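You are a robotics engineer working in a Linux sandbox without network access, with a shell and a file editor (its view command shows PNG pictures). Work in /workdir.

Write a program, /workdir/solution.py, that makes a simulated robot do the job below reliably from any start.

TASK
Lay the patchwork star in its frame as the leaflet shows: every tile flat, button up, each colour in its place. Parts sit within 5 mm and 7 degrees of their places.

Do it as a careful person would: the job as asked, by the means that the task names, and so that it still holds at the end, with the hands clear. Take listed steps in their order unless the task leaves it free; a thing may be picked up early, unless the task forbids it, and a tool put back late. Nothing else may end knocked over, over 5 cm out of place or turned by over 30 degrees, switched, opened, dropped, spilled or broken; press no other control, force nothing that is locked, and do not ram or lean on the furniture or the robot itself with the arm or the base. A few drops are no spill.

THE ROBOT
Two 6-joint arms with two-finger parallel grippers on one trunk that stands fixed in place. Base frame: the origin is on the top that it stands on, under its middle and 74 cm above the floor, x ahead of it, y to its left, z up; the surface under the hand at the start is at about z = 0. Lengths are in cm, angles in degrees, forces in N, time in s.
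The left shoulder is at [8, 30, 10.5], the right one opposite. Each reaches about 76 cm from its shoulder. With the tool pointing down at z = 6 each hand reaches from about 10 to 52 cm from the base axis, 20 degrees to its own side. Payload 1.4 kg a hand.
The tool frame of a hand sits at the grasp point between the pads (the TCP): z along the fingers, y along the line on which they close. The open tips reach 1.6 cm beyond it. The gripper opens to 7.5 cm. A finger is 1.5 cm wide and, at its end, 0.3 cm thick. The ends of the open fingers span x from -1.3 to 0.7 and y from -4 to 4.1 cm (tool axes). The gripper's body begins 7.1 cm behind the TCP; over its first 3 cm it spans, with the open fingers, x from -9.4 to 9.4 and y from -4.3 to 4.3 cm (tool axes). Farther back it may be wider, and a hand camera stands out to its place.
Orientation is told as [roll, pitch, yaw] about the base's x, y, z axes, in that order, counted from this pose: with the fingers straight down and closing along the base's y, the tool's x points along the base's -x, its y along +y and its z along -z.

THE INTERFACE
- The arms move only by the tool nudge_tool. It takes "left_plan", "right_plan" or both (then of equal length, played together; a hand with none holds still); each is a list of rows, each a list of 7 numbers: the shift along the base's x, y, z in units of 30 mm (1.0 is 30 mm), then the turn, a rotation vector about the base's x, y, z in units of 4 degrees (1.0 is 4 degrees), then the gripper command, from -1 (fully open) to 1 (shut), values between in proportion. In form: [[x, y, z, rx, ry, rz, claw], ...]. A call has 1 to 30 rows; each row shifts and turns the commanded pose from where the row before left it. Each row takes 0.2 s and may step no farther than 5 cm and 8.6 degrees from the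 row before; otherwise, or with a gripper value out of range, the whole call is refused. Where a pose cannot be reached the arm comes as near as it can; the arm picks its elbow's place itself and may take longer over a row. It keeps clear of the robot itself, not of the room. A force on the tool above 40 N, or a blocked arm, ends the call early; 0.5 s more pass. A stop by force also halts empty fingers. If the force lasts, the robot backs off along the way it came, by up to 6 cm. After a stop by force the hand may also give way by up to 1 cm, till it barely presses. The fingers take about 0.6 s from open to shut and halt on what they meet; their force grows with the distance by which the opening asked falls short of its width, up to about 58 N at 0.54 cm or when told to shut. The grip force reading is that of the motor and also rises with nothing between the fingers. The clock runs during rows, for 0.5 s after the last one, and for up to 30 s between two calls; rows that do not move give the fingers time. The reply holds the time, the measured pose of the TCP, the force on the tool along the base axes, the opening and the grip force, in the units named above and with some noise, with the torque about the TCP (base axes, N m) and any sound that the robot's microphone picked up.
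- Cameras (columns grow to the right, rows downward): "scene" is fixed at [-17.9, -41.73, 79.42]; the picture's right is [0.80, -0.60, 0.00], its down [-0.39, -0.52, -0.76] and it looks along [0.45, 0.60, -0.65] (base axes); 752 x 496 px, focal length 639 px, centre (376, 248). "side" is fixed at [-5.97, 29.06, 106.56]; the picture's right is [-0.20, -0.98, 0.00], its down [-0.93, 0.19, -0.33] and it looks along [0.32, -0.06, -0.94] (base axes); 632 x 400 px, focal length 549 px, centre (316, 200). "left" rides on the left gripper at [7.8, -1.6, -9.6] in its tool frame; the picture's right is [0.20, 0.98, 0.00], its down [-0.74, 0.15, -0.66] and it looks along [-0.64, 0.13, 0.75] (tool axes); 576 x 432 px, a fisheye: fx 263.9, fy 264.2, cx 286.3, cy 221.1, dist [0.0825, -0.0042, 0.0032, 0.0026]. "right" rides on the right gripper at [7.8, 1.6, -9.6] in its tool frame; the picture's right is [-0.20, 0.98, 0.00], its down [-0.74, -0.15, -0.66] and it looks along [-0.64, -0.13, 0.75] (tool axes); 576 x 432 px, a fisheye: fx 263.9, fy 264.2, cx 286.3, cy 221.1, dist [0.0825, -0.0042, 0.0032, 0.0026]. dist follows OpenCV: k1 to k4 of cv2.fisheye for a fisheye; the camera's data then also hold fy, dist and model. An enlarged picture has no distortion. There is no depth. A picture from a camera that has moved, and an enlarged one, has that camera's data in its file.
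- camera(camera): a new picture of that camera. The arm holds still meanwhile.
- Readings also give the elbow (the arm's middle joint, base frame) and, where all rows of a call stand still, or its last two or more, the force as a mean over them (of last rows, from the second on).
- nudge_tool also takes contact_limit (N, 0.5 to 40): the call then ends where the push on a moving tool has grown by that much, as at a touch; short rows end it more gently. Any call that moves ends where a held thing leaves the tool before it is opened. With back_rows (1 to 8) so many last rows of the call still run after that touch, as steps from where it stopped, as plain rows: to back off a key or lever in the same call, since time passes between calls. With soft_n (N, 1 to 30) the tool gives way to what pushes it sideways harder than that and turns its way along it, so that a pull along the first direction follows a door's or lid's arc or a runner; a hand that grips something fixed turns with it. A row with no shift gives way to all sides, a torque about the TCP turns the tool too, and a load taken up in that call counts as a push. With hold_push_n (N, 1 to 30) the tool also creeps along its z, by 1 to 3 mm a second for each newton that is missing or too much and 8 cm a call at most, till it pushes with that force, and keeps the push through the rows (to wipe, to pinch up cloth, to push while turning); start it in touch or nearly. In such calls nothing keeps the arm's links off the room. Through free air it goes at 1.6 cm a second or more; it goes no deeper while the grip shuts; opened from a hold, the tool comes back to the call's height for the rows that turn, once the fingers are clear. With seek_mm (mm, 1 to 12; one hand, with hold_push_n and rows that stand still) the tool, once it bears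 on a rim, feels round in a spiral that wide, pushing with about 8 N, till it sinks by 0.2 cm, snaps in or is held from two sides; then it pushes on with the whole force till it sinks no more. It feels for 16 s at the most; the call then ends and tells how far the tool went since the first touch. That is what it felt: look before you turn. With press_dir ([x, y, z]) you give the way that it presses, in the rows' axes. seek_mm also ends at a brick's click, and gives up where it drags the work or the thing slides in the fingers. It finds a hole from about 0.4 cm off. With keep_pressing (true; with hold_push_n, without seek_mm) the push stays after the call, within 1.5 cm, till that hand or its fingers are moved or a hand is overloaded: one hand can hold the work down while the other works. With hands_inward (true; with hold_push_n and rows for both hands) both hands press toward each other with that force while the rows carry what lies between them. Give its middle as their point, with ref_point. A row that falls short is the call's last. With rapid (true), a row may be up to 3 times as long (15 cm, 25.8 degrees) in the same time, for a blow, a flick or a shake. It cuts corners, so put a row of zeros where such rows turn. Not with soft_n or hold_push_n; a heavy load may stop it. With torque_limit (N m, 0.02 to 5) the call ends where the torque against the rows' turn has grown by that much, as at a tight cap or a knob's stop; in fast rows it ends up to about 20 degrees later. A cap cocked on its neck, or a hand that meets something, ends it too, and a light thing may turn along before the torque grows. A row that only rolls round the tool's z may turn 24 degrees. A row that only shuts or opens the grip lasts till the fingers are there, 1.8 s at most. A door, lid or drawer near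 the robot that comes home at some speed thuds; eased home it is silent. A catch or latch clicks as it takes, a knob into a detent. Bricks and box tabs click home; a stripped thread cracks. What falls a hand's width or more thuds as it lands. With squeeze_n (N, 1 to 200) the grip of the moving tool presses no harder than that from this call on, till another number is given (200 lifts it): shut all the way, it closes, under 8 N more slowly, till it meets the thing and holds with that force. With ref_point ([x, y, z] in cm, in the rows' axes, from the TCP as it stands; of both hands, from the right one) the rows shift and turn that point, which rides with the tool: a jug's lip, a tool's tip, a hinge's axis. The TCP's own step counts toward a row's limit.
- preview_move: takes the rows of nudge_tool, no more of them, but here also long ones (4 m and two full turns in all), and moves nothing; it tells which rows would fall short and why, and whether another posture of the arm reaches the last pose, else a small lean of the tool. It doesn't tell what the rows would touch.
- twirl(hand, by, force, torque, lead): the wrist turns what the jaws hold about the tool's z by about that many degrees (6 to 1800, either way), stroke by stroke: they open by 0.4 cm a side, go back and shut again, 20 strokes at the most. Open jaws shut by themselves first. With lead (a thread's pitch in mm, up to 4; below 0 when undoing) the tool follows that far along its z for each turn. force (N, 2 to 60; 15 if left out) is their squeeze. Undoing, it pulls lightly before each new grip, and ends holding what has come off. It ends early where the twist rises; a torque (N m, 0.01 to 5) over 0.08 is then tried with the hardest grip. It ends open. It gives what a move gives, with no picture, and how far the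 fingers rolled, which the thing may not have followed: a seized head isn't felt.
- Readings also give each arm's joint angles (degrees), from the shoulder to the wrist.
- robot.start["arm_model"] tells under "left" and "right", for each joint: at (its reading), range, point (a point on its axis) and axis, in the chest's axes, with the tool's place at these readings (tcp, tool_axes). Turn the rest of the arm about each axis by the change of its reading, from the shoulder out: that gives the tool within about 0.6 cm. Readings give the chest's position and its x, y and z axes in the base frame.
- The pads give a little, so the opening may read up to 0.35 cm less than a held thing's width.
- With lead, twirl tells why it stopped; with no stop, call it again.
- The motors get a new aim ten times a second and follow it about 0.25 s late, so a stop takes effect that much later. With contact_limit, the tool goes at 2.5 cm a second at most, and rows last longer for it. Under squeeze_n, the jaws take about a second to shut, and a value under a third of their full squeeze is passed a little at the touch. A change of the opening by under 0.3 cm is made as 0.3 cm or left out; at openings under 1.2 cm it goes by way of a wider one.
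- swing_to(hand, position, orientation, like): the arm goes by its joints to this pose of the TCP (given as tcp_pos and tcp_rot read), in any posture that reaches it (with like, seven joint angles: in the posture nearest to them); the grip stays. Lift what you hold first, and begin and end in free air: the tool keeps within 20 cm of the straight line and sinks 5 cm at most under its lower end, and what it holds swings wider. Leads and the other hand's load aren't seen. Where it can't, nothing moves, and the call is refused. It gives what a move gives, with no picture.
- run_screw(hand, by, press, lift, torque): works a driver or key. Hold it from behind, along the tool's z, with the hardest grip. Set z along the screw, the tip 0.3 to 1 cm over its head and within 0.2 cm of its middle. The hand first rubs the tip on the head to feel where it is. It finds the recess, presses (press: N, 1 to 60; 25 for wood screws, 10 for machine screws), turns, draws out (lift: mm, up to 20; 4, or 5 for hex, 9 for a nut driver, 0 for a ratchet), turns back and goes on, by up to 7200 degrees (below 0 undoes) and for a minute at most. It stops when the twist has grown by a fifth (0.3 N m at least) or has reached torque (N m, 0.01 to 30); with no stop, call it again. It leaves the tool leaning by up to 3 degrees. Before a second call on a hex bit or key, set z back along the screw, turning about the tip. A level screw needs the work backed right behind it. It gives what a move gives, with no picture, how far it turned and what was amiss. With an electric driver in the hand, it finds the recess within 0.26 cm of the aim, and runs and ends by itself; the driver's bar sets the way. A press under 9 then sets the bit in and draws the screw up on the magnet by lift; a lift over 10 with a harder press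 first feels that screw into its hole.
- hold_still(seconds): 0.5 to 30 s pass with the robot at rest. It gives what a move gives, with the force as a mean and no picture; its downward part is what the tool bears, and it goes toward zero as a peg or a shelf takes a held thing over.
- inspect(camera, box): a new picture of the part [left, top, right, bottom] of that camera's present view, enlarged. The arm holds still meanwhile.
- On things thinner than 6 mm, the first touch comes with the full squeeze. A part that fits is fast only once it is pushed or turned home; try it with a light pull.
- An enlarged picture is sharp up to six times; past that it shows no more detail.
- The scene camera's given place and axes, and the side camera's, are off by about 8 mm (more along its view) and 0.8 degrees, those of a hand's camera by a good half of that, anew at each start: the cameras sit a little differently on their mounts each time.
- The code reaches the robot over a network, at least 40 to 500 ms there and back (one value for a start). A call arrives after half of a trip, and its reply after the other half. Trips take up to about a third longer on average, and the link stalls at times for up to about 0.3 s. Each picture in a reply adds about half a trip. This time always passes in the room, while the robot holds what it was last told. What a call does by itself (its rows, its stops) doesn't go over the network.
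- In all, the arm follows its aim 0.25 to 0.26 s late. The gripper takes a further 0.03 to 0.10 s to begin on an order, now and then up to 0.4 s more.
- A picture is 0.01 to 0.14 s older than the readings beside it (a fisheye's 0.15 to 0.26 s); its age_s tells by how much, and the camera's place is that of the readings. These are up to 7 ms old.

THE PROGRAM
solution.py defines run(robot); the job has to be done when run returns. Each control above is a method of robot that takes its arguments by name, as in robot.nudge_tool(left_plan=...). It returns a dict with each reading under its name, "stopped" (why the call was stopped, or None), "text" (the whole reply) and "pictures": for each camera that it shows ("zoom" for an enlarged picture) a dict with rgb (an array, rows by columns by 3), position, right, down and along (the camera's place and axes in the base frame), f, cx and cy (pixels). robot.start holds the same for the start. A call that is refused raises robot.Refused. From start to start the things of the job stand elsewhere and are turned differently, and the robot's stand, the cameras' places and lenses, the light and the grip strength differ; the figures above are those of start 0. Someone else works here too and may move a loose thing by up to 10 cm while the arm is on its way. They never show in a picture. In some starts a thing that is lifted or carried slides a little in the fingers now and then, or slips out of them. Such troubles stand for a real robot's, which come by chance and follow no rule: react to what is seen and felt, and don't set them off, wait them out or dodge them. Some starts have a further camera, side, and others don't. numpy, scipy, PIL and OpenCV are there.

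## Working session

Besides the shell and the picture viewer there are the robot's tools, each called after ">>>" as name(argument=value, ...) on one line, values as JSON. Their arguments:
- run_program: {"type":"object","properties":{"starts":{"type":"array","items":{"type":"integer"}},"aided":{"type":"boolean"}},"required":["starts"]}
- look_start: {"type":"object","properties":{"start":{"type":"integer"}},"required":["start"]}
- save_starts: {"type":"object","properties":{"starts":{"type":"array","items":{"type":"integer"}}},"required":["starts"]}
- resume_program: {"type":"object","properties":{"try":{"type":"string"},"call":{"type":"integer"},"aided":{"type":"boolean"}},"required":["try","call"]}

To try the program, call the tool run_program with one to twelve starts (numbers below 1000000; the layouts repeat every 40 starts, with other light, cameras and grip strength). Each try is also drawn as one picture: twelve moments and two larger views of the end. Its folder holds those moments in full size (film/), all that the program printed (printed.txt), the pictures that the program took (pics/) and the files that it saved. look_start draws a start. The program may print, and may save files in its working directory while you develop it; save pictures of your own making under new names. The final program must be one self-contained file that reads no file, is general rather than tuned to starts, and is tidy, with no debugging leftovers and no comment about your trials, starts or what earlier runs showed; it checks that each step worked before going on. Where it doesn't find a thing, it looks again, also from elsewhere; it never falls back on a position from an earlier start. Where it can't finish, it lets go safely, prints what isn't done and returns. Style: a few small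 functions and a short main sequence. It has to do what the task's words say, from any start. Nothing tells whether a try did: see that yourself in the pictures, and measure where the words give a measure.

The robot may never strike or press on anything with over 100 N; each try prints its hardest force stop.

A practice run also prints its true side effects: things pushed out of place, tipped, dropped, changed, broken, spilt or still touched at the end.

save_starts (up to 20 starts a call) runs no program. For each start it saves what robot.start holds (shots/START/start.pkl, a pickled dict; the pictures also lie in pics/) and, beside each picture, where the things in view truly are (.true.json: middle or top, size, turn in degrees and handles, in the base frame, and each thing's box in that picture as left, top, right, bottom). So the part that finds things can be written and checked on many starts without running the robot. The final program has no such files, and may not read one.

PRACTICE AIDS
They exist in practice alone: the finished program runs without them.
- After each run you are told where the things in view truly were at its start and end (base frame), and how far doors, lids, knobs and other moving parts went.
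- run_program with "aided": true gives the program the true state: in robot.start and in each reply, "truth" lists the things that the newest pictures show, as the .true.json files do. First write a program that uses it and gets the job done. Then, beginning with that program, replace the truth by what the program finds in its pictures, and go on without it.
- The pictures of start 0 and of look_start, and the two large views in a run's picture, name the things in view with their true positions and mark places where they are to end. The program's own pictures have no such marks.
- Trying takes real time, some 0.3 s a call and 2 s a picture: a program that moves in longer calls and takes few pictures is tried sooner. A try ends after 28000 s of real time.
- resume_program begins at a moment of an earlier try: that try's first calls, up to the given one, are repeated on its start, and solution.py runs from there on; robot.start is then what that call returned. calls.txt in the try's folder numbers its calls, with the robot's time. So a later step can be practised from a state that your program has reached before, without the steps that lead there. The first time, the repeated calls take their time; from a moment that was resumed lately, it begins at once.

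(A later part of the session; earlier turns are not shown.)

```bash
cd /workdir && cat src/e_task.py
```

```text
# ---------------------------------------------------------------- the table

FARTHEST, SIDEWAYS = 51.5, 42
ROUGH, FINE, ASKEW = (1, 1, 0.8, 3, 3, 4), (0.3, 0.3, 0.15, 0.6, 0.6, 1), (1, 1, 1, 12, 12, 12)


def shortfall(slot, pose):
    """How far a tile, at this pose in the frame, could still be pushed home."""
    return -(inv(SLOTS[slot]) @ pose)[:2, 3] @ unit(ROUTE[slot[0]][-1][:2, 3]) * (slot[0] != 'pink')


def in_place(slot, pose):
    error = inv(SLOTS[slot]) @ pose
    return norm(error[:2, 3]) < 0.42 and abs(yaw_of(error)) < 5


class Table:
    """What is known of the frame, of the tiles laid in it and of the loose ones."""

    def __init__(self, robot):
        self.arms = [Arm(robot, 'left'), Arm(robot, 'right')]
        self.frame, self.laid, self.loose, self.mirages, self.sources = None, {}, [], [], {}
        self.busy, self.sought, self.shunned, self.relayed, self.jammed = self.arms[0], set(), [], False, False
        self.spots = np.array([(x, y, 0.) for x, y in product(range(-3, 52, 3), range(-78, 80, 3))
                               if norm(POSTS - [x, y], axis=1).min() > 7])
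        self.unseen, self.lookouts = np.ones(len(self.spots)), []

    def use(self, arm):
        for other in self.arms:
            if other is not arm:
                other.park()
        self.busy = arm
        return arm

    def nearest_arm(self, pose):
        return min(self.arms, key=lambda arm: apart(arm.base, pose))

    def open_slots(self, kind):
        return [slot for slot in SLOTS if slot[0] == kind and slot not in self.laid]

    def known(self, kind):
        """The loose tiles of a kind: the surest ones, as many as are still to be laid."""
        tiles = sorted((tile for tile in self.loose if tile.kind == kind), key=lambda tile: -tile.score)
        return tiles[:len(self.open_slots(kind))]

    def quilt(self):
        """The frame and the laid tiles, each with its pose."""
        return [('frame', self.frame)] + [(slot[0], self.frame @ pose) for slot, pose in self.laid.items()]

    def look_from(self, arm, tool):
        """A picture from a pose in the air; None if the arm can't get there."""
        path = self.use(arm).route(tool)
        if path:
            arm.claw = -1
            arm.drive(path)
            return arm.look()

    def look_over(self, spot, roll=0, arm=None):
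        arm = arm or self.nearest_arm(spot)
        return self.look_from(arm, arm.aloft(yaw_of(arm.facing(spot)), np.clip(apart(arm.base, spot), 18, 38), roll))

    def look_round(self, centre, radius):
        """A picture from the lookout that shows most of what is still unseen round a place."""
        wanted = self.unseen * np.exp(-norm(self.spots - centre[:3, 3], axis=1) / radius)
        for _ in range(20):
            best = max(self.lookouts, key=lambda at: at.shows @ wanted * (1.2 if at.arm is self.busy else 1))
            best.shows *= 0.3
            pic = self.look_from(best.arm, best.tool)
            DEV_log('lookout', best.arm.side, best.tool[:2, 3], best.arm.inverse(best.tool)[[0, 5]], bool(pic))  # DEV
            if pic:
                return pic
        raise Trouble('no lookout can be reached')

    def see_frame(self, pic, slack=ROUGH):
        """Finds the frame and the laid tiles in a picture; gives how much of each of these tiles shows, and fits."""
        riders = [(slot[0], pose) for slot, pose in self.laid.items()]

        def guesses():
            if self.frame is not None:
                yield self.frame
            yield from candidates(pic, 'frame', flat(*pic.pose[:2, 3], 0, 0) if self.frame is None else self.frame, 22)

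        for guess in guesses():
            found = fit(pic, 'frame', guess, slack, min(1.2, 2 * slack[0]), riders)
            found = fit(pic, 'frame', found.pose, slack, 0.3, riders)
            DEV_fit(pic, 'frame', guess, found, frame_quality(found.shares))  # DEV
            if frame_quality(found.shares) > 0.6:
                self.frame = pic.arm.level(found.pose)
                pic.pose = self.frame @ inv(found.pose) @ pic.pose
                DEV_log('frame', pic.arm.side, to_vector(self.frame), frame_quality(found.shares), 'tilt', to_vector(pic.arm.tilt)[3:5])  # DEV
                for slot, pose, shares in zip(list(self.laid), found.riders, found.shares[1:]):
                    if tile_quality(shares) > 0.6:
                        self.laid[slot] = pose
                return {slot: shares.mean(0) for slot, shares in zip(self.laid, found.shares[1:])}
            slack = ROUGH
        raise Trouble('the frame is not to be seen')

    def review(self, pic, play=0.25):
        """Counts those tiles as loose again that the picture does not show in their places."""
        for slot, (shown, good) in self.see_frame(pic).items():
            pose = self.laid[slot]
            if shown > 0.6 and (good < 0.35 * shown or shortfall(slot, pose) > play or not in_place(slot, pose)):
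                DEV_log('STRUCK', slot, shown, good, to_vector(inv(SLOTS[slot]) @ pose))  # DEV
                self.loose.append(Record(kind=slot[0], pose=self.frame @ self.laid.pop(slot), score=1))
        DEV_log('laid', *[f'{k[0]}{i}:{shortfall((k, i), M):.2f}' for (k, i), M in self.laid.items()])  # DEV

    def find_frame(self, play=0.25):
        """Looks for the frame from above, first where it was last seen, and reviews what lies in it."""
        views = [] if self.frame is None else [(self.frame, 0), (self.frame, 30)]
        for view in views + [(shift(x, y), 0) for x, y in product((32, 22, 40), (8, -8, 24, -24))]:
            pic = self.look_over(*view)
            if pic:
                with suppress(Trouble):
                    self.review(pic, play)
                    return self.note_tiles(pic)
        raise Trouble('the frame is not to be found')

    def survey(self):
        """Shows the frame to both hands, so that each learns how it leans, and lists the lookouts round it."""
        self.find_frame()
        for arm in sorted(self.arms, key=lambda arm: -apart(arm.base, self.frame)):
            pic = self.look_over(self.frame, arm=arm)
            if pic:
                with suppress(Trouble):
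                    self.see_frame(pic)
                    self.note_tiles(pic)
            for heading, (reach, lean), roll in product(range(-75, 76, 15), ((19, -20), (26, 0), (34, 0)), (-40, 0, 40)):
                tool = arm.aloft(heading, reach, roll, lean)
                if abs(tool[1, 3] - self.frame[1, 3]) < SIDEWAYS and norm(tool[:2, 3]) > 21:
                    shows = in_view(arm.view, moved(arm.view.pose @ inv(tool @ arm.mount), self.spots))
                    self.lookouts.append(Record(arm=arm, tool=tool, shows=shows))

    def note_tiles(self, pic, slack=LYING):
        """Brings the list of loose tiles up to date with a picture."""
        below = flat(*(pic.pose[:2, 3] + 10 * pic.pose[:2, 2]), 0.4, 0)
        pic.neighbours = self.quilt()[1:]
        self.unseen *= 1 - 0.9 * in_view(pic, self.spots)
        self.loose = [tile for tile in self.loose if tile.score == 1 or in_view(pic, tile.pose[None, :3, 3])[0] < 0.7
                      or tile_at(pic, tile.kind, tile.pose)]
        for kind in filter(self.open_slots, NOMINAL):
            for tile in tiles_near(pic, kind, below, 24, slack):
                rivals = [other for other in self.loose + self.mirages if overlap(tile, other)]
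                if (tile.pose[0, 3] < FARTHEST and tile.pose[2, 2] > 0.85
                        and tile.score > max([0.48 if slack is LYING else 0.3] + [other.score for other in rivals])
                        and not any(apart(pose, tile.pose) < 3 for k, pose in self.quilt() if k == kind)):
                    self.loose = [other for other in self.loose if not overlap(tile, other)] + [tile]

    def search(self, kind):
        """Looks over the table, from the frame outward: at first for all tiles of a kind, then for any."""
        thorough, self.sought = 8 * (kind not in self.sought), self.sought | {kind}
        for i in range(24):
            if len(self.known(kind)) >= (len(self.open_slots(kind)) if i < thorough else 1):
                return
            self.note_tiles(self.look_round(self.frame, 20), LYING if i < 14 else ASKEW)
            DEV_log('search', [len(self.known(k)) for k in NOMINAL])  # DEV
        if not self.known(kind):
            self.unseen[:] = 1
            raise Trouble(f'no {kind} tile is to be found')

    def bare_spot(self, arms, radius):
        """A free place that both of these arms reach with ease: the frame's middle, or else on the table near it."""
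        def unease(points):
            reach = np.array([norm(points[:, :2] - arm.base[:2, 3], axis=1) for arm in arms])
            beside = abs(moved(inv(self.frame), points)[:, :2]).max(1)
            barred = (beside < OUTER + radius) | (beside > 30) | (reach.min(0) < 20) | (norm(points, axis=1) < 16)
            return reach.max(0) + 100 * (barred | (points[:, 0] < 8))

        if radius < 7 and max(apart(arm.base, self.frame) for arm in arms) < 45:
            return self.frame @ shift(z=FLOOR)
        spots = self.spots
        for _ in range(4):
            spot = shift(*spots[unease(spots).argmin()])
            pic = self.look_over(spot)
            bare = bare_spots(pic, spot, radius) if pic else []
            if len(bare) and unease(bare).min() < 48:
                return shift(*bare[unease(bare).argmin()])
            spots = spots[norm(spots - spot[:3, 3], axis=1) > 14]


# ---------------------------------------------------------------- planning

HOVER = shift(z=4.6)
LEANS, YAWS = np.array(list(product((0, 8, 16, 24, -15, -30), range(0, 360, 15)))).T
GRIPS = [flat(0, 0, 1.8 + 0.012 * max(lean, 0), yaw) @ turn('y', -lean) @ DOWN @ shift(0.3, 0, -0.95)
         for lean, yaw in zip(LEANS, YAWS)]
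GRIP_COSTS, DETOUR = np.where(LEANS > 0, LEANS ** 2 / 200, -LEANS / 12), 2.5


def strains(arms, poses):
    """For each arm and grip, how awkward it is to hold a tile at all of these poses."""
    return np.array([[max(arm.strain(pose @ grip) for pose in poses) if apart(arm.base, poses[0]) < 62 else np.inf
                      for grip in GRIPS] for arm in arms])


def slot_strains(table, slot):
    """The same for laying a tile. Fingers that lean inward would touch the buttons beside it."""
    route = [table.frame @ SLOTS[slot] @ step for step in ROUTE[slot[0]]]
    return 1.5 * strains(table.arms, [shift(z=1) @ route[0], route[-1]]) + np.where(LEANS < 0, np.inf, 0)


def turns_of(kind, pose):
    """The poses in which a tile looks the same."""
    return [pose @ turn('z', angle) for angle in range(0, 360, SYMMETRY[kind])]


def pick_costs(arms, kind, pose):
    return np.array([strains(arms, [shift(z=0.3) @ M]) + GRIP_COSTS for M in turns_of(kind, pose)])


def choose(table, tile, costs, most=50, margin=1.2):
    """The cheapest way of taking a tile that keeps the robot clear of itself; None if there is none."""
    tried = []
    for index in np.argsort(costs, axis=None)[:(costs < most).sum()]:
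        way, side, grip = np.unravel_index(index, costs.shape)
        arm, start = table.arms[side], turns_of(tile.kind, tile.pose)[way]
        tool = start @ GRIPS[grip]
        if len(tried) < 40 and not any(arm is other and mismatch(tool, M) < near for other, M, near in tried + table.shunned):
            tried.append((arm, tool, 0.01))
            around = [shift(*point) @ tool for point in prism(circle(margin, 4), 4.6, 0)]
            table.use(arm).grip(NARROW)
            if arm.route(HOVER @ tool, *around):
                DEV_log('plan', arm.side, costs.flat[index], 'tried', len(tried), 'lean', LEANS[grip], to_vector(start)[[0, 1, 2, 5]], arm.inverse(tool)[3:])  # DEV
                return Record(tile=tile, arm=arm, start=start, grip=GRIPS[grip], index=(side, grip), slot=None)


def relay(table, tile, picks, slot, ends):
    """A move that puts a tile on a bare spot from which it can be laid with ease; None if there is none."""
    arms = [table.nearest_arm(pose) for pose in (tile.pose, table.frame @ SLOTS[slot])]
    spot = table.bare_spot(arms, norm(SHAPE[tile.kind], axis=1).max() + 1.2)
    if spot is not None:
        stops = [spot @ turn('z', yaw) for yaw in range(0, 360, 45)]
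        costs = np.array([strains(table.arms, [stop]) for stop in stops])
        costs += (costs + GRIP_COSTS + ends).min(axis=(1, 2), keepdims=True)
        move = choose(table, tile, picks + costs.min(0)) or choose(table, tile, picks + costs.min(0), margin=0.3)
        if move:
            move.stop = stops[costs[:, move.index[0], move.index[1]].argmin()]
        return move


def plan(table, kind):
    """Shares the open slots of a kind among its loose tiles, and gives the move to be made next."""
    tiles, slots = table.known(kind), table.open_slots(kind)
    for tile, slot in product(tiles, slots):
        there = [mismatch(pose, table.frame @ SLOTS[slot]) < 1.2 for pose in turns_of(kind, tile.pose)]
        if any(there):
            costs = pick_costs(table.arms, kind, tile.pose) + slot_strains(table, slot)
            move = choose(table, tile, np.where(np.reshape(there, (-1, 1, 1)), costs, np.inf))
            if move:
                move.slot = slot
                return move
    picks = [pick_costs(table.arms, kind, tile.pose) for tile in tiles]
    ends = [slot_strains(table, slot) for slot in slots]
    least = np.add.outer([min(pick.min(), 50) for pick in picks], [min((end + GRIP_COSTS).min(), 50) for end in ends])
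    excess = np.minimum([[(pick + end).min() for end in ends] for pick in picks] - least, DETOUR + 1)
    i, j = min(zip(*linear_sum_assignment(excess)),
               key=lambda pair: (apart(tiles[pair[0]].pose, table.frame) > 13, excess[pair]))
    move = choose(table, tiles[i], picks[i] + ends[j], 50 if table.relayed else least[i, j] + DETOUR)
    if not move:
        move = relay(table, tiles[i], picks[i], slots[j], ends[j])
        if move:
            return move
        move = choose(table, tiles[i], picks[i] + ends[j], margin=0.3)
    if not move:
        table.loose, table.shunned = [other for other in table.loose if other is not tiles[i]], []
        raise Trouble(f'a {kind} tile is out of reach')
    move.slot = slots[j]
    return move


# ---------------------------------------------------------------- handling tiles

def holds_button(arm):
    return 0.8 < arm.opening < 1.9


def check_hold(arm):
    if not holds_button(arm):
        raise Trouble(f'the {arm.held.kind} tile is not held by its button')


def hover(table, move):
    """Brings the open hand over a loose tile, and gives the tile as it is seen from there."""
    arm, kind = move.arm, move.tile.kind
    arm.claw = -1
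    arm.travel(HOVER @ move.start @ move.grip)
    table.loose = [tile for tile in table.loose if tile is not move.tile]
    pic = arm.zoom(kind, move.start, table.quilt()[1:], 44)
    for slack in (LYING, ASKEW):
        tiles = tiles_near(pic, kind, move.start, 3.2, slack) + [tile_at(pic, kind, move.start, slack, 0.8)]
        for tile in filter(None, tiles):
            if not any(apart(pose, tile.pose) < 2.5 for _, pose in pic.neighbours):
                DEV_log('hover', to_vector(tile.pose), tile.score, 'off', apart(tile.pose, move.start), slack is ASKEW)  # DEV
                return tile
    if move.tile.score < 0.7:
        table.mirages.append(Record(kind=kind, pose=move.start, score=move.tile.score + 0.05))
    raise Trouble(f'the {kind} tile is no longer where it lay')


def take(table, move):
    """Grips a tile by its button; False if it turns out to need another grip."""
    arm, tile = move.arm, hover(table, move)
    tool = tile.pose @ move.grip
    table.shunned.append((arm, tool, 0.8))
    arm.grip(NARROW)
    if not (mismatch(tile.pose, move.start) < 4 and arm.reaches(tool) and arm.is_clear([arm.solve(tool)])):
        DEV_log('REGRIP', mismatch(tile.pose, move.start), arm.reaches(tool))  # DEV
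        table.loose.append(Record(kind=tile.kind, pose=tile.pose, score=1))
        return False
    if mismatch(tile.pose @ HOVER @ move.grip, arm.tool) > 0.6:
        arm.go(tile.pose @ shift(z=2.5) @ move.grip, tries=1)
    arm.go(tile.pose @ shift(z=0.4) @ move.grip, 0.3, tries=2)
    tile = tile_at(arm.zoom(tile.kind, tile.pose, table.quilt()[1:]), tile.kind, tile.pose, (0.3, 0.3, 0.15, 1, 1, 2))
    if tile is None:
        raise Trouble(f'the {move.tile.kind} tile is not under the fingers')
    DEV_log('pregrasp', to_vector(tile.pose), tile.score, 'bias', DEBUG['bias'])  # DEV
    arm.go(tile.pose @ move.grip, 0.12, tries=3)
    if mismatch(arm.tool, tile.pose @ move.grip) > 0.5:
        raise Trouble(f'the fingers do not get to the {tile.kind} tile')
    if apart(tile.pose, table.frame) > 13 and tile.pose[2, 2] > 0.99 or tile.kind not in table.sources:
        table.sources[tile.kind] = tile.pose
    arm.held = Record(kind=tile.kind, pose=inv(arm.tool) @ tile.pose)
    arm.grip(0)
    check_hold(arm)
    table.shunned.clear()
    return True


def carry(arm, pose):
    """Lifts the held tile and takes it to a pose in the air."""
    if arm.tool[2, 3] < CLEAR_HEIGHT - 2:
        arm.go(HOVER @ arm.tool, tries=1)
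        check_hold(arm)
    arm.travel(pose @ inv(arm.held.pose))
    check_hold(arm)


def see_held(table, arm):
    """Finds how the tile sits in the fingers."""
    check_hold(arm)
    kind, guess, slid = arm.held.kind, arm.tool @ arm.held.pose, (0.5, 0.5, 0.5, 8, 8, 15)
    pic = arm.zoom(kind, guess, table.quilt()[1:])
    tile = (tile_at(pic, kind, guess, (0.2, 0.2, 0.2, 2, 2, 3), 0.4) or tile_at(pic, kind, guess, slid, 1)
            or next(iter(tiles_near(pic, kind, guess, 1.5, slid)), None))
    if tile is None:
        raise Trouble(f'the {kind} tile is not to be seen in the hand')
    DEV_log('held', to_vector(DOWN @ inv(arm.tool) @ tile.pose), tile.score)  # DEV
    arm.held.pose = inv(arm.tool) @ tile.pose


def sight(table, arm, slack):
    """Finds the frame beside the held tile; looks closer at the tile if it seems to have slid."""
    check_hold(arm)
    pic = arm.look()
    pic.neighbours = table.quilt()[1:]
    shown, good = fit(pic, arm.held.kind, arm.tool @ arm.held.pose, [0.005] * 6, 0.2).shares[0].sum(0)
    DEV_log('still', good / shown)  # DEV
    if good < 0.6 * shown:
        see_held(table, arm)
    pic.clear = free_of(pic, [(arm.held.kind, arm.tool @ arm.held.pose)])[0]
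    table.see_frame(pic, slack)


def let_go(arm):
    arm.ease()
    arm.grip(2.8)
    arm.held = None
    arm.go(HOVER @ arm.tool, tries=1)


def tool_for(table, arm, slot, step, lift=0.):
    """The tool's pose that puts the held tile at a step of its way into a slot."""
    return table.frame @ shift(z=lift) @ SLOTS[slot] @ step @ inv(arm.held.pose)


def enter(table, arm, slot, entry, route):
    """Lowers the held tile into the frame and slides it up to its slot; False if the frame has shifted."""
    above, low = 4 - entry[2, 3], 0.7 if slot[0] == 'pink' else 1.4
    carry(arm, tool_for(table, arm, slot, entry, above) @ arm.held.pose)
    see_held(table, arm)
    sight(table, arm, ROUGH)
    if mismatch(arm.tool, arm.forward(arm.solve(tool_for(table, arm, slot, entry, above)))) > 2.5:
        return False
    arm.go(tool_for(table, arm, slot, entry, above - 1), 1.05, tries=2)
    arm.go(tool_for(table, arm, slot, entry, low), 0.2, tries=2)
    sight(table, arm, FINE)
    arm.go(tool_for(table, arm, slot, entry, low), 0.15, tries=3)
    for step in (entry, *route):
        arm.go(tool_for(table, arm, slot, step), 0.15, tries=2, pace=0.25, learn=False)
    return True


def seat(table, arm, slot, home):
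    """Pushes the held tile home and lets go of it, provided that it then lies flat in its place."""
    for push in (0, 0.4, 0.8):
        arm.go(tool_for(table, arm, slot, shift(*push * home[:2, 3]) @ home), 0.08, tries=1, pace=0.2, learn=False)
        see_held(table, arm)
        sight(table, arm, FINE)
        pose = inv(table.frame) @ arm.tool @ arm.held.pose
        lies_flat = moved(pose, at_height(SHAPE[slot[0]], 0))[:, 2].max() < FLOOR + 0.52
        DEV_log('seat', slot, to_vector(inv(SLOTS[slot]) @ pose), shortfall(slot, pose), lies_flat)  # DEV
        if shortfall(slot, pose) < 0.08 or not lies_flat:
            break
    if lies_flat and in_place(slot, pose):
        let_go(arm)
        table.laid[slot] = flat(*pose[:2, 3], FLOOR, yaw_of(pose))
    return slot in table.laid


def lay(table, arm, slot):
    """Sets the held tile into its slot. The pink one tries each of its corners first in turn."""
    kind = slot[0]
    if mismatch(arm.tool @ arm.held.pose, table.frame @ SLOTS[slot]) < 1.5:
        sight(table, arm, ROUGH)
        if seat(table, arm, slot, ROUTE[kind][-1]):
            return
    for attempt in range(4):
        corner = turn('z', 90 * attempt * (kind == 'pink'))
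        entry, *route, home = [corner @ step @ inv(corner) for step in ROUTE[kind]]
        if enter(table, arm, slot, entry, route) and seat(table, arm, slot, home):
            return
    table.jammed = True
    raise Trouble(f'the {kind} tile does not go into its place')


def put_down(table, arm, pose):
    """Lowers the held tile at a free place till it rests, and lets go."""
    carry(arm, HOVER @ pose)
    for height in (2, *np.arange(1.2, -1.5, -0.4)):
        tool = shift(z=height) @ pose @ inv(arm.held.pose)
        arm.go(tool, tries=2 if height == 2 else 1, learn=height == 2)
        if height < 2 and arm.tool[2, 3] > tool[2, 3] + 0.3:
            break
    table.loose.append(Record(kind=arm.held.kind, pose=arm.tool @ arm.held.pose, score=0.9))
    let_go(arm)


def clear_hands(table):
    """Puts back what is still held, and lifts the open hands."""
    for arm in table.arms:
        if arm.held and holds_button(arm):
            put_down(table, arm, table.sources[arm.held.kind])
        elif arm.held or arm.tool[2, 3] < 6:
            let_go(arm)


# ---------------------------------------------------------------- the job

def lay_next(table):
    """Takes the next tile in the leaflet's order to its slot, or to a handier place on the way there."""
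    kind = next(filter(table.open_slots, NOMINAL))
    table.search(kind)
    move = plan(table, kind)
    if not take(table, move):
        return
    table.relayed = move.slot is None
    if table.relayed:
        put_down(table, move.arm, move.stop)
    else:
        lay(table, move.arm, move.slot)
        table.review(move.arm.look())
    if len(table.laid) == len(SLOTS):
        table.find_frame()


def regroup(table):
    """After a mishap, frees the hands and looks afresh at the place where it happened."""
    place = table.busy.tool
    clear_hands(table)
    table.unseen[norm(table.spots[:, :2] - place[:2, 3], axis=1) < 15] = 1
    if apart(place, table.frame) < 20:
        table.find_frame(0.08 if table.jammed else 0.25)
    table.jammed, pic = False, table.look_round(place, 5)
    table.note_tiles(pic)
    table.note_tiles(pic, ASKEW)


def lay_star(table):
    """Goes on till all tiles lie in their places, or till many moves in a row have brought nothing."""
    trouble, most, idle = None, 0, 0
    while trouble or len(table.laid) < len(SLOTS):
        most, idle = (len(table.laid), 0) if len(table.laid) > most else (most, idle + 1)
        if idle > 24:
            raise trouble or Trouble('the tiles do not stay in their places')
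        try:
            trouble = regroup(table) if trouble else lay_next(table)
        except Trouble as mishap:
            DEV_log('TROUBLE', mishap)  # DEV
            trouble = mishap


def run(robot):
    table = Table(robot)
    try:
        table.survey()
        lay_star(table)
        print('The star is laid.')
    except Trouble as trouble:
        print(f'Not done: {trouble}. Still to be laid:', [slot[0] for slot in SLOTS if slot not in table.laid])
    for step in (lambda: clear_hands(table), *(arm.park for arm in table.arms)):
        with suppress(Trouble):
            step()
```

```bash
cd /workdir && cat src/z_dev.py && ls dev && ls runs | tail -40 && cat dev/tl.py dev/pk.py dev/fr4.py dev/det.py dev/det2.py
```

```text
import pickle, time, traceback
DEBUG = {}; COST = {}
LOG = []; TXT = []; STATE = dict(npic=0, t=0, calls=0)
np.set_printoptions(suppress=True, linewidth=220, precision=2)
def DEV_log(*a):
    line = f"[{STATE['calls']} p{STATE['npic']-1} t{STATE['t']:.0f}] " + ' '.join(f'{x:.2f}' if isinstance(x, float) else str(x) for x in a)
    TXT.append(line)
    if a[0] in ('TROUBLE', 'STRUCK', 'REGRIP'): print(line[:110])
def DEV_move(arm, reply):
    STATE['t'] = reply['time_s']
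    extra = [k + ':' + str(v) for k, v in reply.items() if ' ' in k and not any(w in k for w in ('joint angles', 'chest', 'allow', 'mean force', 'stops so far'))]
    if extra or reply['stopped']: DEV_log('EXTRA', reply['stopped'], extra)
    LOG.append(dict(what='move', call=STATE['calls'], side=arm.side, cmd=arm.command.copy(), q=arm.joints.copy(), tool=arm.tool, lead=arm.lead.copy(), opening=arm.opening, force=reply[arm.side + '_wrist_force'], text=reply['text'] if extra else ''))
def DEV_go(arm, tool):
    LOG.append(dict(what='go', call=STATE['calls'], side=arm.side, err=np.r_[arm.tool[:3, 3] - tool[:3, 3], to_vector(arm.tool @ inv(tool))[3:]]))
def DEV_pic(arm, data, pic):
    pic.index = STATE['npic']; STATE['npic'] += 1
    LOG.append(dict(what='pic', index=pic.index, call=STATE['calls'], side=arm.side, jpg=cv2.imencode('.jpg', data['rgb'], [1, 98, cv2.IMWRITE_JPEG_SAMPLING_FACTOR, cv2.IMWRITE_JPEG_SAMPLING_FACTOR_444])[1], data={k: v for k, v in data.items() if k != 'rgb'},
                    pose=pic.pose, tool=arm.tool, opening=arm.opening, balance=arm.balance, truth=STATE.get('truth')))
def DEV_fit(pic, kind, guess, found, score):
    LOG.append(dict(what='fit', index=pic.index, kind=kind, guess=guess, pose=found.pose, riders=found.riders, shares=found.shares, score=score,
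                    uv=np.float32(DEBUG['uv']), shown=DEBUG['seen'].shown, good=DEBUG['good']))
class Spy:
    def __init__(s, robot): s.r = robot
    def __getattr__(s, k):
        v = getattr(s.r, k)
        if k in ('start', 'Refused'): return v
        def f(**kw):
            STATE['calls'] += 1; t0 = time.time(); rep = v(**kw); c = COST.setdefault(k, [0, 0]); c[0] += 1; c[1] += time.time() - t0
            if 'truth' in rep: STATE['truth'] = rep['truth']
            return rep
        return f
_run = run
def run(robot):
    t0 = time.time()
    try: _run(Spy(robot))
    except Exception: TXT.append(traceback.format_exc()); print(TXT[-1])
    pickle.dump(LOG, open('log.pkl', 'wb')); open('log.txt', 'w').write('\n'.join(TXT) + '\n')
    print('real', int(time.time() - t0), 'cpu', int(time.process_time()), 'sim', STATE['t'], {k: (v[0], int(v[1])) for k, v in COST.items()}, 'from', time.strftime('%H:%M:%S', time.gmtime(t0)))
arm.py
base.py
cal.py
cam.py
ctl.py
det.py
det2.py
e1.py
e7.py
exp1.py
exp2.py
f1.py
fing.py
fing2.py
fr.py
fr2.py
fr3.py
fr4.py
ge.py
kin.py
lay.py
leaf.py
lib.py
m1.py
m2.py
mock.py
montage.py
only.py
pk.py
plan0.py
pr2.py
pr3.py
probe.py
rep.py
rid.py
sh1.py
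show.py
t1.py
t2.py
t3.py
t4.py
t5.py
t6.py
t6b.py
t7.py
t8.py
t8b.py
t_det.py
tl.py
trk.py
view.py
vis.py
w1.py
w2.py
010_start1
010_start6
010_start8
011_start0
011_start1
011_start6
011_start8
012_start0
012_start15
012_start22
012_start29
012_start6
012_start7
013_start11
013_start2
013_start22
013_start29
013_start3
013_start34
013_start35
013_start4
013_start40
013_start6
013_start7
013_start9
014_start7
015_start7
016_start19
016_start21
016_start23
016_start26
016_start30
016_start39
016_start47
016_start51
016_start55
016_start62
016_start74
016_start80
mock
import view,numpy as np,glob,sys
for f in sorted(glob.glob(f'/workdir/runs/{sys.argv[1]}_start*/log.pkl')):
    run=f.split('/')[-2]; L=view.load(run+'/'); state={}
    for p in [l for l in L if l['what']=='pic' and l['truth']]:
        F=[t for t in p['truth'] if t['name'].startswith('patch')]
        if not F: continue
        c=np.array(F[0]['centre'][:2])
        for t in p['truth']:
            xy=np.array(t['centre'][:2])
            if t is F[0] or np.linalg.norm(xy-c)>11 or t['foot_top_z'][0]>2.2: continue
            if np.linalg.norm(xy-p['tool'][:2,3])<2.5 and p['opening']<2: continue
            key=(t['name'][:4],*np.round((xy-c)/3)); v=(t.get('tilt',0),t['foot_top_z'])
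            if (v[0]>=2 or v[1][0]>1.3) != state.get(key,False):
                state[key]=not state.get(key,False); print(run,'p',p['index'],t['name'],t['centre'],v)
import sys,view
from show import mont
R=[]
for a in sys.argv[1].split():
    s,idx=a.split(':'); L=view.load(s if '_' in s else sys.argv[4]+'_start'+s+'/')
    for i in [j for b in idx.split(',') for j in range(int(b.split('-')[0]),int(b.split('-')[-1])+1)]:
        im,lab=view.draw(L,i); R.append((im,s[-2:]+' '+lab))
mont([r[0] for r in R],int(sys.argv[2]),'/workdir/out/a.png',float(sys.argv[3]),[r[1] for r in R])
from rep import *
import sys
def kind_of(M): return min(SLOTS,key=lambda s:apart(SLOTS[s],M))[0]
out=[]
for run in sys.argv[2:]:
    L=view.load(run+'/'); seen=set(); held=None; P={l['index']:l for l in L if l['what']=='pic'}; n=0
    for l in L:
        if l['what']!='fit': continue
        if l['kind']!='frame':
            if l['score']>.5 and P[l['index']]['data'].get('model')!='fisheye': held=(l['kind'],inv(P[l['index']]['tool'])@l['pose'])
            continue
        i=l['index']
        if i in seen: continue
        seen.add(i); n+=1
        if l['score']>0.72 and n%4: continue
        pic=picof(L,i)
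        if P[i]['opening']<2 and held: pic.clear=free_of(pic,[(held[0],pic.tool@held[1])])[0]
        riders=[(kind_of(M),M) for M in l['riders']]
        r=fit(pic,'frame',l['guess'],ROUGH,1.2,riders); r=fit(pic,'frame',r.pose,ROUGH,.3,riders)
        out.append((run,i,l['score'],frame_quality(r.shares),DEBUG['bias'],to_vector(inv(l['pose'])@r.pose),to_vector(inv(l['guess'])@r.pose),P[i]['opening']))
pickle.dump(out,open(sys.argv[1],'wb'))
from rep import *
import sys
def DEV_log(*a): pass
out=[]
for run in sys.argv[2:]:
    L=view.load(run)
    for p in [l for l in L if l['what']=='pic' and l['data'].get('model')=='fisheye' and l['opening']>7 and l['tool'][2,3]>13.5]:
        pic=picof(L,p['index']); below=flat(*(pic.pose[:2,3]+10*pic.pose[:2,2]),.4,0)
        T=p['truth'] or []
        for kind in NOMINAL:
            for nm,sl in (('L',LYING),('A',ASKEW)):
                for t in tiles_near(pic,kind,below,24,sl):
                    d=min([norm(np.array(x['centre'][:2])-t.pose[:2,3]) for x in T if x['name'].startswith(kind)]+[99])
                    out.append((run,p['index'],kind,nm,t.pose,t.score,d,apart(t.pose,pic.pose)))
pickle.dump(out,open(sys.argv[1],'wb'))
from lib import *
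D=[x for f in glob.glob('/tmp/d?.pkl') for x in pickle.load(open(f,'rb'))]
FR={}
for run in set(d[0] for d in D):
    s=int(run.split('start')[1])%40; FR[run]=[t for t in truth(s) if 'frame' in t['name']][0]['centre']
for nm in 'LA':
  for kind in NOMINAL:
    S=[d for d in D if d[2]==kind and d[3]==nm and d[4][0,3]<51.5]
    tr=[d[5] for d in S if d[6]<3.5]; fa=[d for d in S if d[6]>=3.5]
    print(nm,kind,len(tr),np.percentile(tr,[0,5,25,50]),'unmatched',len(fa))
    if kind!='yellow':
        for d in sorted(fa,key=lambda d:-d[5])[:9]: print('     ',d[0][4:],d[1],'%.2f'%d[5],to_vector(d[4]),'dy %.0f'%(d[4][1,3]-FR[d[0]][1]),'d %.0f'%d[6])
    else:
        for d in fa:
            if abs(d[4][1,3]-FR[d[0]][1])>38 or d[5]<.55: print('     ',d[0][4:],d[1],'%.2f'%d[5],to_vector(d[4]),'dy %.0f'%(d[4][1,3]-FR[d[0]][1]),'d %.0f'%d[6])
```

```bash
cd /workdir && cat dev/mock.py && cat dev/common.py 2>/dev/null; ls runs/016_start26; tail -60 runs/016_start26/log.txt
```

```text
"""Crude offline stand-in, for logic tests only."""
import sys,glob,pickle,json,time,os
os.makedirs('/workdir/runs/mock',exist_ok=True); os.chdir('/workdir/runs/mock')
exec(compile(open('/workdir/solution.py').read(),'solution.py','exec'))
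COL=dict(yellow=(225,200,70),white=(235,233,228),red=(200,40,50),blue=(40,80,170),pink=(235,150,175)); WOOD=(165,120,65)
def layout(s):
    th={}
    for f in glob.glob(f'/workdir/shots/{s}/pics/*.true.json'):
        for t in json.load(open(f))['things']: th[tuple(t['centre'])]=t
    rng=np.random.default_rng(s); T=[]
    for t in th.values():
        k=t['name'].split()[0]
        if k=='patchwork': F=flat(*t['centre'][:2],0,t['yaw'])
        else: T.append([k,flat(*t['centre'][:2],t['foot_top_z'][0],rng.uniform(0,360))])
    small=np.array([M[:2,3] for k,M in T if k in('red','blue','yellow') and M[2,3]>.2]); lo=small.min(0)
    for k,n in (('yellow',4),('white',4),('red',4),('blue',4),('pink',1)):
        for p in [lo+(7.2*i,7.6*j) for i in (3,2,1,0) for j in (0,1,2)]+[(12,0),(12,-8),(12,8)]:
            if sum(t[0]==k for t in T)<n and all(norm(M[:2,3]-p)>5 for _,M in T): T.append([k,flat(*p,.5,rng.uniform(0,360))])
    return F,T
class Mock:
    class Refused(Exception): pass
    def __init__(s,seed,events=()):
        s.F,s.T=layout(seed); d=pickle.load(open(f'/workdir/shots/{seed}/start.pkl','rb')); s.t=0; s.events=list(events); s.n=0
        s.cmd={};s.open={};s.held={};s.data={};s.mount={}
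        for h in ('left','right'):
            r=d[h+'_tcp_rot']; s.cmd[h]=flat(*d[h+'_tcp_pos'],r[2])@turn('y',r[1])@turn('x',r[0])@DOWN; s.open[h]=7.5; s.held[h]=None
            s.data[h]=d['pictures'][h]; s.mount[h]=inv(s.cmd[h])@Picture(s.data[h]).pose
        s.k={h:Arm.__new__(Arm) for h in s.cmd}
        for h,a in s.k.items(): a.base=shift(6,30 if h=='left' else -30,10.5); a.tilt=np.eye(4)
        s.q={h:s.k[h].inverse(s.cmd[h]) for h in s.cmd}
        for h,a in s.k.items(): a.tilt=from_vector(np.r_[0,0,0,np.random.default_rng(seed+len(h)).normal(0,3,2),0])
        s.start=s.reply(pictures={h:s.render(h) for h in s.cmd})
    def tool(s,h): return s.k[h].forward(s.q[h])
    def read(s,h): return s.k[h].reading(s.q[h])
    def reply(s,**kw):
        r=dict(time_s=s.t,stopped=None,text='every row'); r.update(kw)
        for h in s.cmd:
            M=s.read(h); r[h+'_tcp_pos']=list(M[:3,3]); r[h+'_tcp_rot']=list(Rotation.from_matrix((M@DOWN)[:3,:3]).as_euler('xyz',degrees=True))
            r[h+'_gripper_width']=s.open[h]; r[h+'_wrist_force']=[0,0,0]; r[h+'_joint angles']=[0]*7
        return r
    def preview_move(s,**kw): return s.reply()
    def swing_to(s,hand,position,orientation,like=None):
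        s.cmd[hand]=flat(*position,orientation[2])@turn('y',orientation[1])@turn('x',orientation[0])@DOWN; return s.reply()
    def nudge_tool(s,**kw):
        h='left' if 'left_plan' in kw else 'right'; rows=kw[h+'_plan']; s.t+=.8; assert 0<len(rows)<=30
        for r in rows:
            r=np.array(r); assert norm(r[:3])*3<=5 and norm(r[3:6])*4<=8.6 and abs(r[6])<=1; s.t+=.2
            M=s.cmd[h].copy(); M[:3,3]+=r[:3]*3; M[:3,:3]=from_vector(np.r_[0,0,0,r[3:6]*4])[:3,:3]@M[:3,:3]; s.cmd[h]=M
            c=s.k[h].inverse(s.k[h].swivel(M,s.k[h].tilt)); g=s.k[h].load(c); q=np.clip(s.q[h],c-FRICTION[1]*g,c-FRICTION[0]*g); want=(1-r[6])*3.75
            if s.held[h]:
                t,H=s.held[h]; P=s.k[h].forward(q)@H; floor=FLOOR if abs((inv(s.F)@P)[:2,3]).max()<9 else 0.
                if P[2,3]<floor: q=s.k[h].inverse(shift(z=floor-P[2,3])@s.k[h].forward(q))
                for (k,i),S in SLOTS.items():
                    E=inv(s.F@S)@s.k[h].forward(q)@H; d=unit(ROUTE[k][-1][:2,3]); D=s.F@S
                    if k==t[0] and norm(E[:2,3])<.9 and E[2,3]<.5 and E[:2,3]@d>0: q=s.k[h].inverse(shift(*(D[:2,:2]@-E[:2,3]))@s.k[h].forward(q))
            s.q[h]=q
            if s.held[h]:
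                t[1]=s.tool(h)@H
                if want>1.3: t[1]=flat(*t[1][:2,3],floor,yaw_of(t[1])); s.held[h]=None; s.open[h]=want
                elif s.events and s.events[0][0]=='slip' and s.n>=s.events[0][1] and t[1][2,3]>5:
                    s.events.pop(0); t[1]=flat(*t[1][:2,3],floor,yaw_of(t[1])); s.held[h]=None; s.open[h]=0; print('slip',t[0],t[1][:2,3]); return s.reply(stopped='lost')
            else:
                s.open[h]=want
                for t in s.T:
                    if want<1.2 and norm((s.tool(h)@shift(-.3,0,.95))[:3,3]-(t[1]@shift(z=1.8))[:3,3])<.8: s.held[h]=(t,inv(s.tool(h))@t[1]); s.open[h]=1.2; s.n+=1
        if s.events and s.events[0][0]=='move' and s.n>=s.events[0][1] and not any(s.held.values()):
            e=s.events.pop(0); e[2](s)
        return s.reply()
    def camera(s,camera): s.t+=.3; return s.reply(pictures={camera:s.render(camera)})
    def inspect(s,camera,box): s.t+=.3; return s.reply(pictures=dict(zoom=s.render(camera,box)))
    def render(s,h,box=None):
        P=s.tool(h)@s.mount[h]; Q=s.read(h)@s.mount[h]; d=dict(s.data[h],position=Q[:3,3],right=Q[:3,0],down=Q[:3,1],along=Q[:3,2])
        if box:
            k=576/(box[2]-box[0]); d.update(rgb=np.zeros((576,576,3),np.uint8),f=d['f']*k,fy=d['f']*k,cx=(d['cx']-box[0])*k,cy=(d['cy']-box[1])*k,model=None)
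        pic=Picture(d); im=np.zeros(d['rgb'].shape,np.uint8); im[:]=(105,165,130)
        def poly(M,pts,c):
            pts=moved(M,np.vstack([np.linspace(a,b,8) for a,b in sides(np.array(pts))]))
            if moved(inv(P),pts)[:,2].max()>1: cv2.fillPoly(im,[np.int32(np.clip(pic.project(pts),-5000,5000)*16)],c,cv2.LINE_AA,4)
        def body(M,pts,z0,z1,side,top):
            e=(inv(M)@P)[:3,3]
            for (a,b),o in zip(sides(pts),outside(pts,e)):
                if o>0: poly(M,[[*a,z0],[*b,z0],[*b,z1],[*a,z1]],side)
            poly(M,at_height(pts,z1),top)
        body(s.F,square(OUTER),0,RIM,(80,70,50),(170,115,85)); keep=im.copy(); poly(s.F,at_height(square(INNER),FLOOR),(100,100,104)); m=np.zeros(im.shape[:2],np.uint8)
        cv2.fillPoly(m,[np.int32(np.clip(pic.project(moved(s.F,np.vstack([np.linspace(a,b,12) for a,b in sides(at_height(square(INNER),RIM))]))),-5000,5000)*16)],1,8,4); im[m==0]=keep[m==0]
        T=sorted(s.T,key=lambda t:(round(t[1][2,3]/.6),-apart(t[1],P)))
        for z0,z1 in ((0,SEAM),(SEAM,THICK)):
            for k,M in T:
                if M[2,3]<1.9: body(M,SHAPE[k]*(1-.01),z0,z1,WOOD if z0==0 else [.8*c for c in COL[k]],COL[k])
        for k,M in T:
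            if M[2,3]>=1.9: body(M,SHAPE[k]*.99,0,SEAM,WOOD,WOOD); body(M,SHAPE[k]*.99,SEAM,THICK,[.8*c for c in COL[k]],COL[k])
            body(M,circle(.7),THICK,BUTTON_TOP,[.7*c for c in COL[k]],[.8*c for c in COL[k]])
        rim=np.array([[-3.24,.1,-1.49],[-2.03,.03,-.07],[-.54,0,1.55],[.41,0,1.56],[.62,.2,1.63],[.58,.74,-1.16],[.59,1.52,-3.04],[-3,1.5,-4]])+[0,s.open[h]/2,0]
        for g in (1,-1): poly(s.tool(h),rim*[1,g,1],(45,45,45))
        if not box: im[350:]=50
        d['rgb']=np.uint8(np.clip(cv2.GaussianBlur(im,(0,0),.7)+np.random.normal(0,1.5,im.shape),0,255)); return d
    def verdict(s):
        out=[]
        for slot,M in SLOTS.items():
            E=[inv(s.F@M)@t[1] for t in s.T if t[0]==slot[0]]; E=min(E,key=lambda E:norm(E[:2,3])); y=SYMMETRY[slot[0]]
            out.append((norm(E[:2,3]),abs((yaw_of(E)+y/2)%y-y/2)))
        return np.max(out,0)
if __name__=='__main__':
    m=Mock(int(sys.argv[1]),eval(sys.argv[2]) if len(sys.argv)>2 else ()); run(m); print('verdict',m.verdict())
calls.txt
film
film.png
log.pkl
log.txt
pics
printed.txt
solution.py
[600 p157 t965] still 0.46
[601 p158 t965] held [ 0.08  0.04 -2.75  3.93  7.58 48.5 ] 0.54
[601 p158 t965] frame left [29.58 12.39  0.18  0.   -0.    1.56] 0.84 tilt [0.69 0.82]
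[604 p159 t969] still 0.76
[604 p159 t969] frame left [29.49 12.24  0.08  0.   -0.    1.28] 0.80 tilt [0.58 0.78]
[611 p160 t980] held [ 0.08  0.05 -2.75  3.86  7.58 48.37] 0.54
[612 p161 t980] still 0.89
[612 p161 t980] frame left [29.58 12.4   0.1  -0.    0.    1.57] 0.68 tilt [0.57 0.69]
[612 p161 t980] seat ('blue', 3) [-0.17 -0.1  -0.12  0.21  0.42 -0.33] 0.12 True
[614 p162 t983] held [ 0.08  0.05 -2.76  3.71  7.56 48.28] 0.54
[615 p163 t983] still 0.77
[615 p163 t983] frame left [29.63 12.41  0.12 -0.    0.    1.55] 0.80 tilt [0.67 0.72]
[615 p163 t983] seat ('blue', 3) [ 0.17 -0.13 -0.11  0.24  0.49 -0.01] -0.21 True
[619 p164 t990] frame left [29.54 12.33  0.2   0.   -0.    1.52] 0.84 tilt [0.42 0.79]
[619 p164 t990] laid y0:-0.02 y2:-0.00 y1:-0.12 y3:-0.01 w0:-0.02 w3:-0.01 w1:-0.05 w2:-0.01 r3:0.21 r2:-0.10 r1:-0.04 r0:-0.15 b2:-0.05 b3:-0.21
[620 p164 t990] plan left 1.36 tried 1 lean 0 [ 23.45 -13.62   0.3  -87.23] [  -5.67    0.43 -103.98]
[623 p165 t996] hover [ 23.45 -13.83   1.01  -0.99  -0.32 -87.75] 0.90 off 0.22 False
[627 p166 t1002] pregrasp [ 23.47 -13.76   0.93  -0.92  -0.49 -87.56] 0.67 bias -0.03
[633 p167 t1016] held [ 0.26  0.04 -2.68  0.53  0.07 89.79] 0.60
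[634 p168 t1016] still 0.58
[635 p169 t1016] held [ 0.24  0.03 -2.65  0.63  0.38 89.74] 0.60
[635 p169 t1016] frame left [29.51 12.47  0.04 -0.    0.    1.64] 0.86 tilt [0.47 0.63]
[638 p170 t1021] still 0.76
[638 p170 t1021] frame left [29.47 12.48 -0.07 -0.    0.    1.6 ] 0.83 tilt [0.45 0.61]
[644 p171 t1030] held [ 0.21  0.04 -2.61  0.67  0.37 89.88] 0.63
[645 p172 t1030] still 0.76
[645 p172 t1030] frame left [29.46 12.49 -0.04 -0.    0.    1.5 ] 0.84 tilt [0.56 0.64]
[645 p172 t1030] seat ('blue', 0) [ 0.09 -0.1  -0.03 -0.21  0.03  0.16] -0.12 True
[649 p173 t1036] frame left [29.36 12.48  0.04  0.    0.    1.33] 0.83 tilt [0.43 0.47]
[649 p173 t1036] laid y0:-0.02 y2:-0.00 y1:-0.08 y3:-0.02 w0:-0.03 w3:0.01 w1:-0.05 w2:-0.01 r3:0.21 r2:-0.14 r1:-0.04 r0:-0.11 b2:-0.05 b3:-0.21 b0:-0.12
[652 p173 t1042] plan right 2.32 tried 1 lean 16 [ 40.18 -22.1    0.31  94.2 ] [-34.45  -5.62 -23.38]
[655 p174 t1047] hover [ 40.34 -22.75   0.13  -0.24   0.74  93.93] 0.75 off 0.67 False
[660 p175 t1054] pregrasp [ 40.27 -22.63   0.19  -0.55   0.76  94.03] 0.80 bias 0.05
[666 p176 t1068] held [ -0.27  -0.    -2.91  15.29  10.85 104.37] 0.67
[667 p177 t1068] still 0.74
[667 p177 t1068] frame right [29.48 13.02  0.35  0.   -0.    4.47] 0.84 tilt [-0.62  0.28]
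[670 p178 t1073] still 0.63
[670 p178 t1073] frame right [29.53 13.02  0.32  0.   -0.    4.47] 0.79 tilt [-0.62  0.49]
[679 p179 t1086] held [ -0.29   0.01  -2.87  14.65  10.68 104.67] 0.62
[680 p180 t1086] still 0.63
[680 p180 t1086] frame right [29.55 13.11  0.45 -0.   -0.    4.26] 0.81 tilt [-0.28  0.6 ]
[680 p180 t1086] seat ('blue', 1) [ 0.09 -0.13  0.01 -0.59  0.4   0.09] -0.14 True
[684 p181 t1093] frame right [29.65 12.96  0.39 -0.    0.    4.25] 0.83 tilt [-0.49  0.21]
[684 p181 t1093] laid y0:0.07 y2:-0.08 y1:-0.03 y3:0.03 w0:0.04 w3:0.06 w1:-0.07 w2:-0.02 r3:0.11 r2:-0.04 r1:-0.06 r0:-0.12 b2:-0.10 b3:-0.21 b0:-0.12 b1:-0.14
[688 p181 t1103] plan left 0.09 tried 1 lean 0 [42.7  40.09  0.47 92.37] [-12.66   0.4   29.23]
[691 p182 t1109] hover [42.94 40.37  0.33  0.83 -0.58 92.3 ] 0.95 off 0.37 False
[695 p183 t1114] pregrasp [42.91 40.36  0.32  0.67 -0.54 92.44] 0.81 bias 0.00
[703 p184 t1131] held [ 0.36  0.05 -2.69 -0.93 -2.42 44.33] 0.44
[704 p185 t1131] still 0.72
[704 p185 t1131] frame left [29.39 12.18  0.09 -0.   -0.    1.3 ] 0.88 tilt [0.76 0.82]
[707 p186 t1136] still 0.70
[707 p186 t1136] frame left [29.33 12.17  0.04 -0.    0.    1.32] 0.88 tilt [0.77 0.75]
[715 p187 t1148] held [ 0.32  0.02 -2.62 -0.61 -0.1  44.52] 0.71
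[716 p188 t1148] still 0.85
[716 p188 t1148] frame left [29.37 12.24  0.02  0.   -0.    1.37] 0.80 tilt [0.5  0.71]
[716 p188 t1148] seat ('pink', 0) [0.06 0.13 0.1  0.86 2.15 0.29] -0.00 True
[720 p189 t1155] frame left [29.37 12.36  0.15  0.    0.    1.52] 0.85 tilt [0.61 0.35]
[720 p189 t1155] laid y0:-0.02 y2:-0.04 y1:-0.05 y3:-0.00 w0:-0.04 w3:0.00 w1:-0.05 w2:-0.03 r3:0.01 r2:-0.04 r1:-0.06 r0:-0.15 b2:-0.05 b3:-0.21 b0:-0.12 b1:-0.11 p0:-0.00
[723 p190 t1158] frame left [29.39 12.36  0.11  0.    0.    1.42] 0.88 tilt [0.59 0.22]
[723 p190 t1158] laid y0:-0.03 y2:-0.05 y1:-0.03 y3:-0.04 w0:-0.04 w3:-0.01 w1:-0.04 w2:-0.03 r3:-0.01 r2:-0.02 r1:-0.13 r0:-0.15 b2:-0.05 b3:-0.21 b0:-0.12 b1:-0.11 p0:-0.00
```

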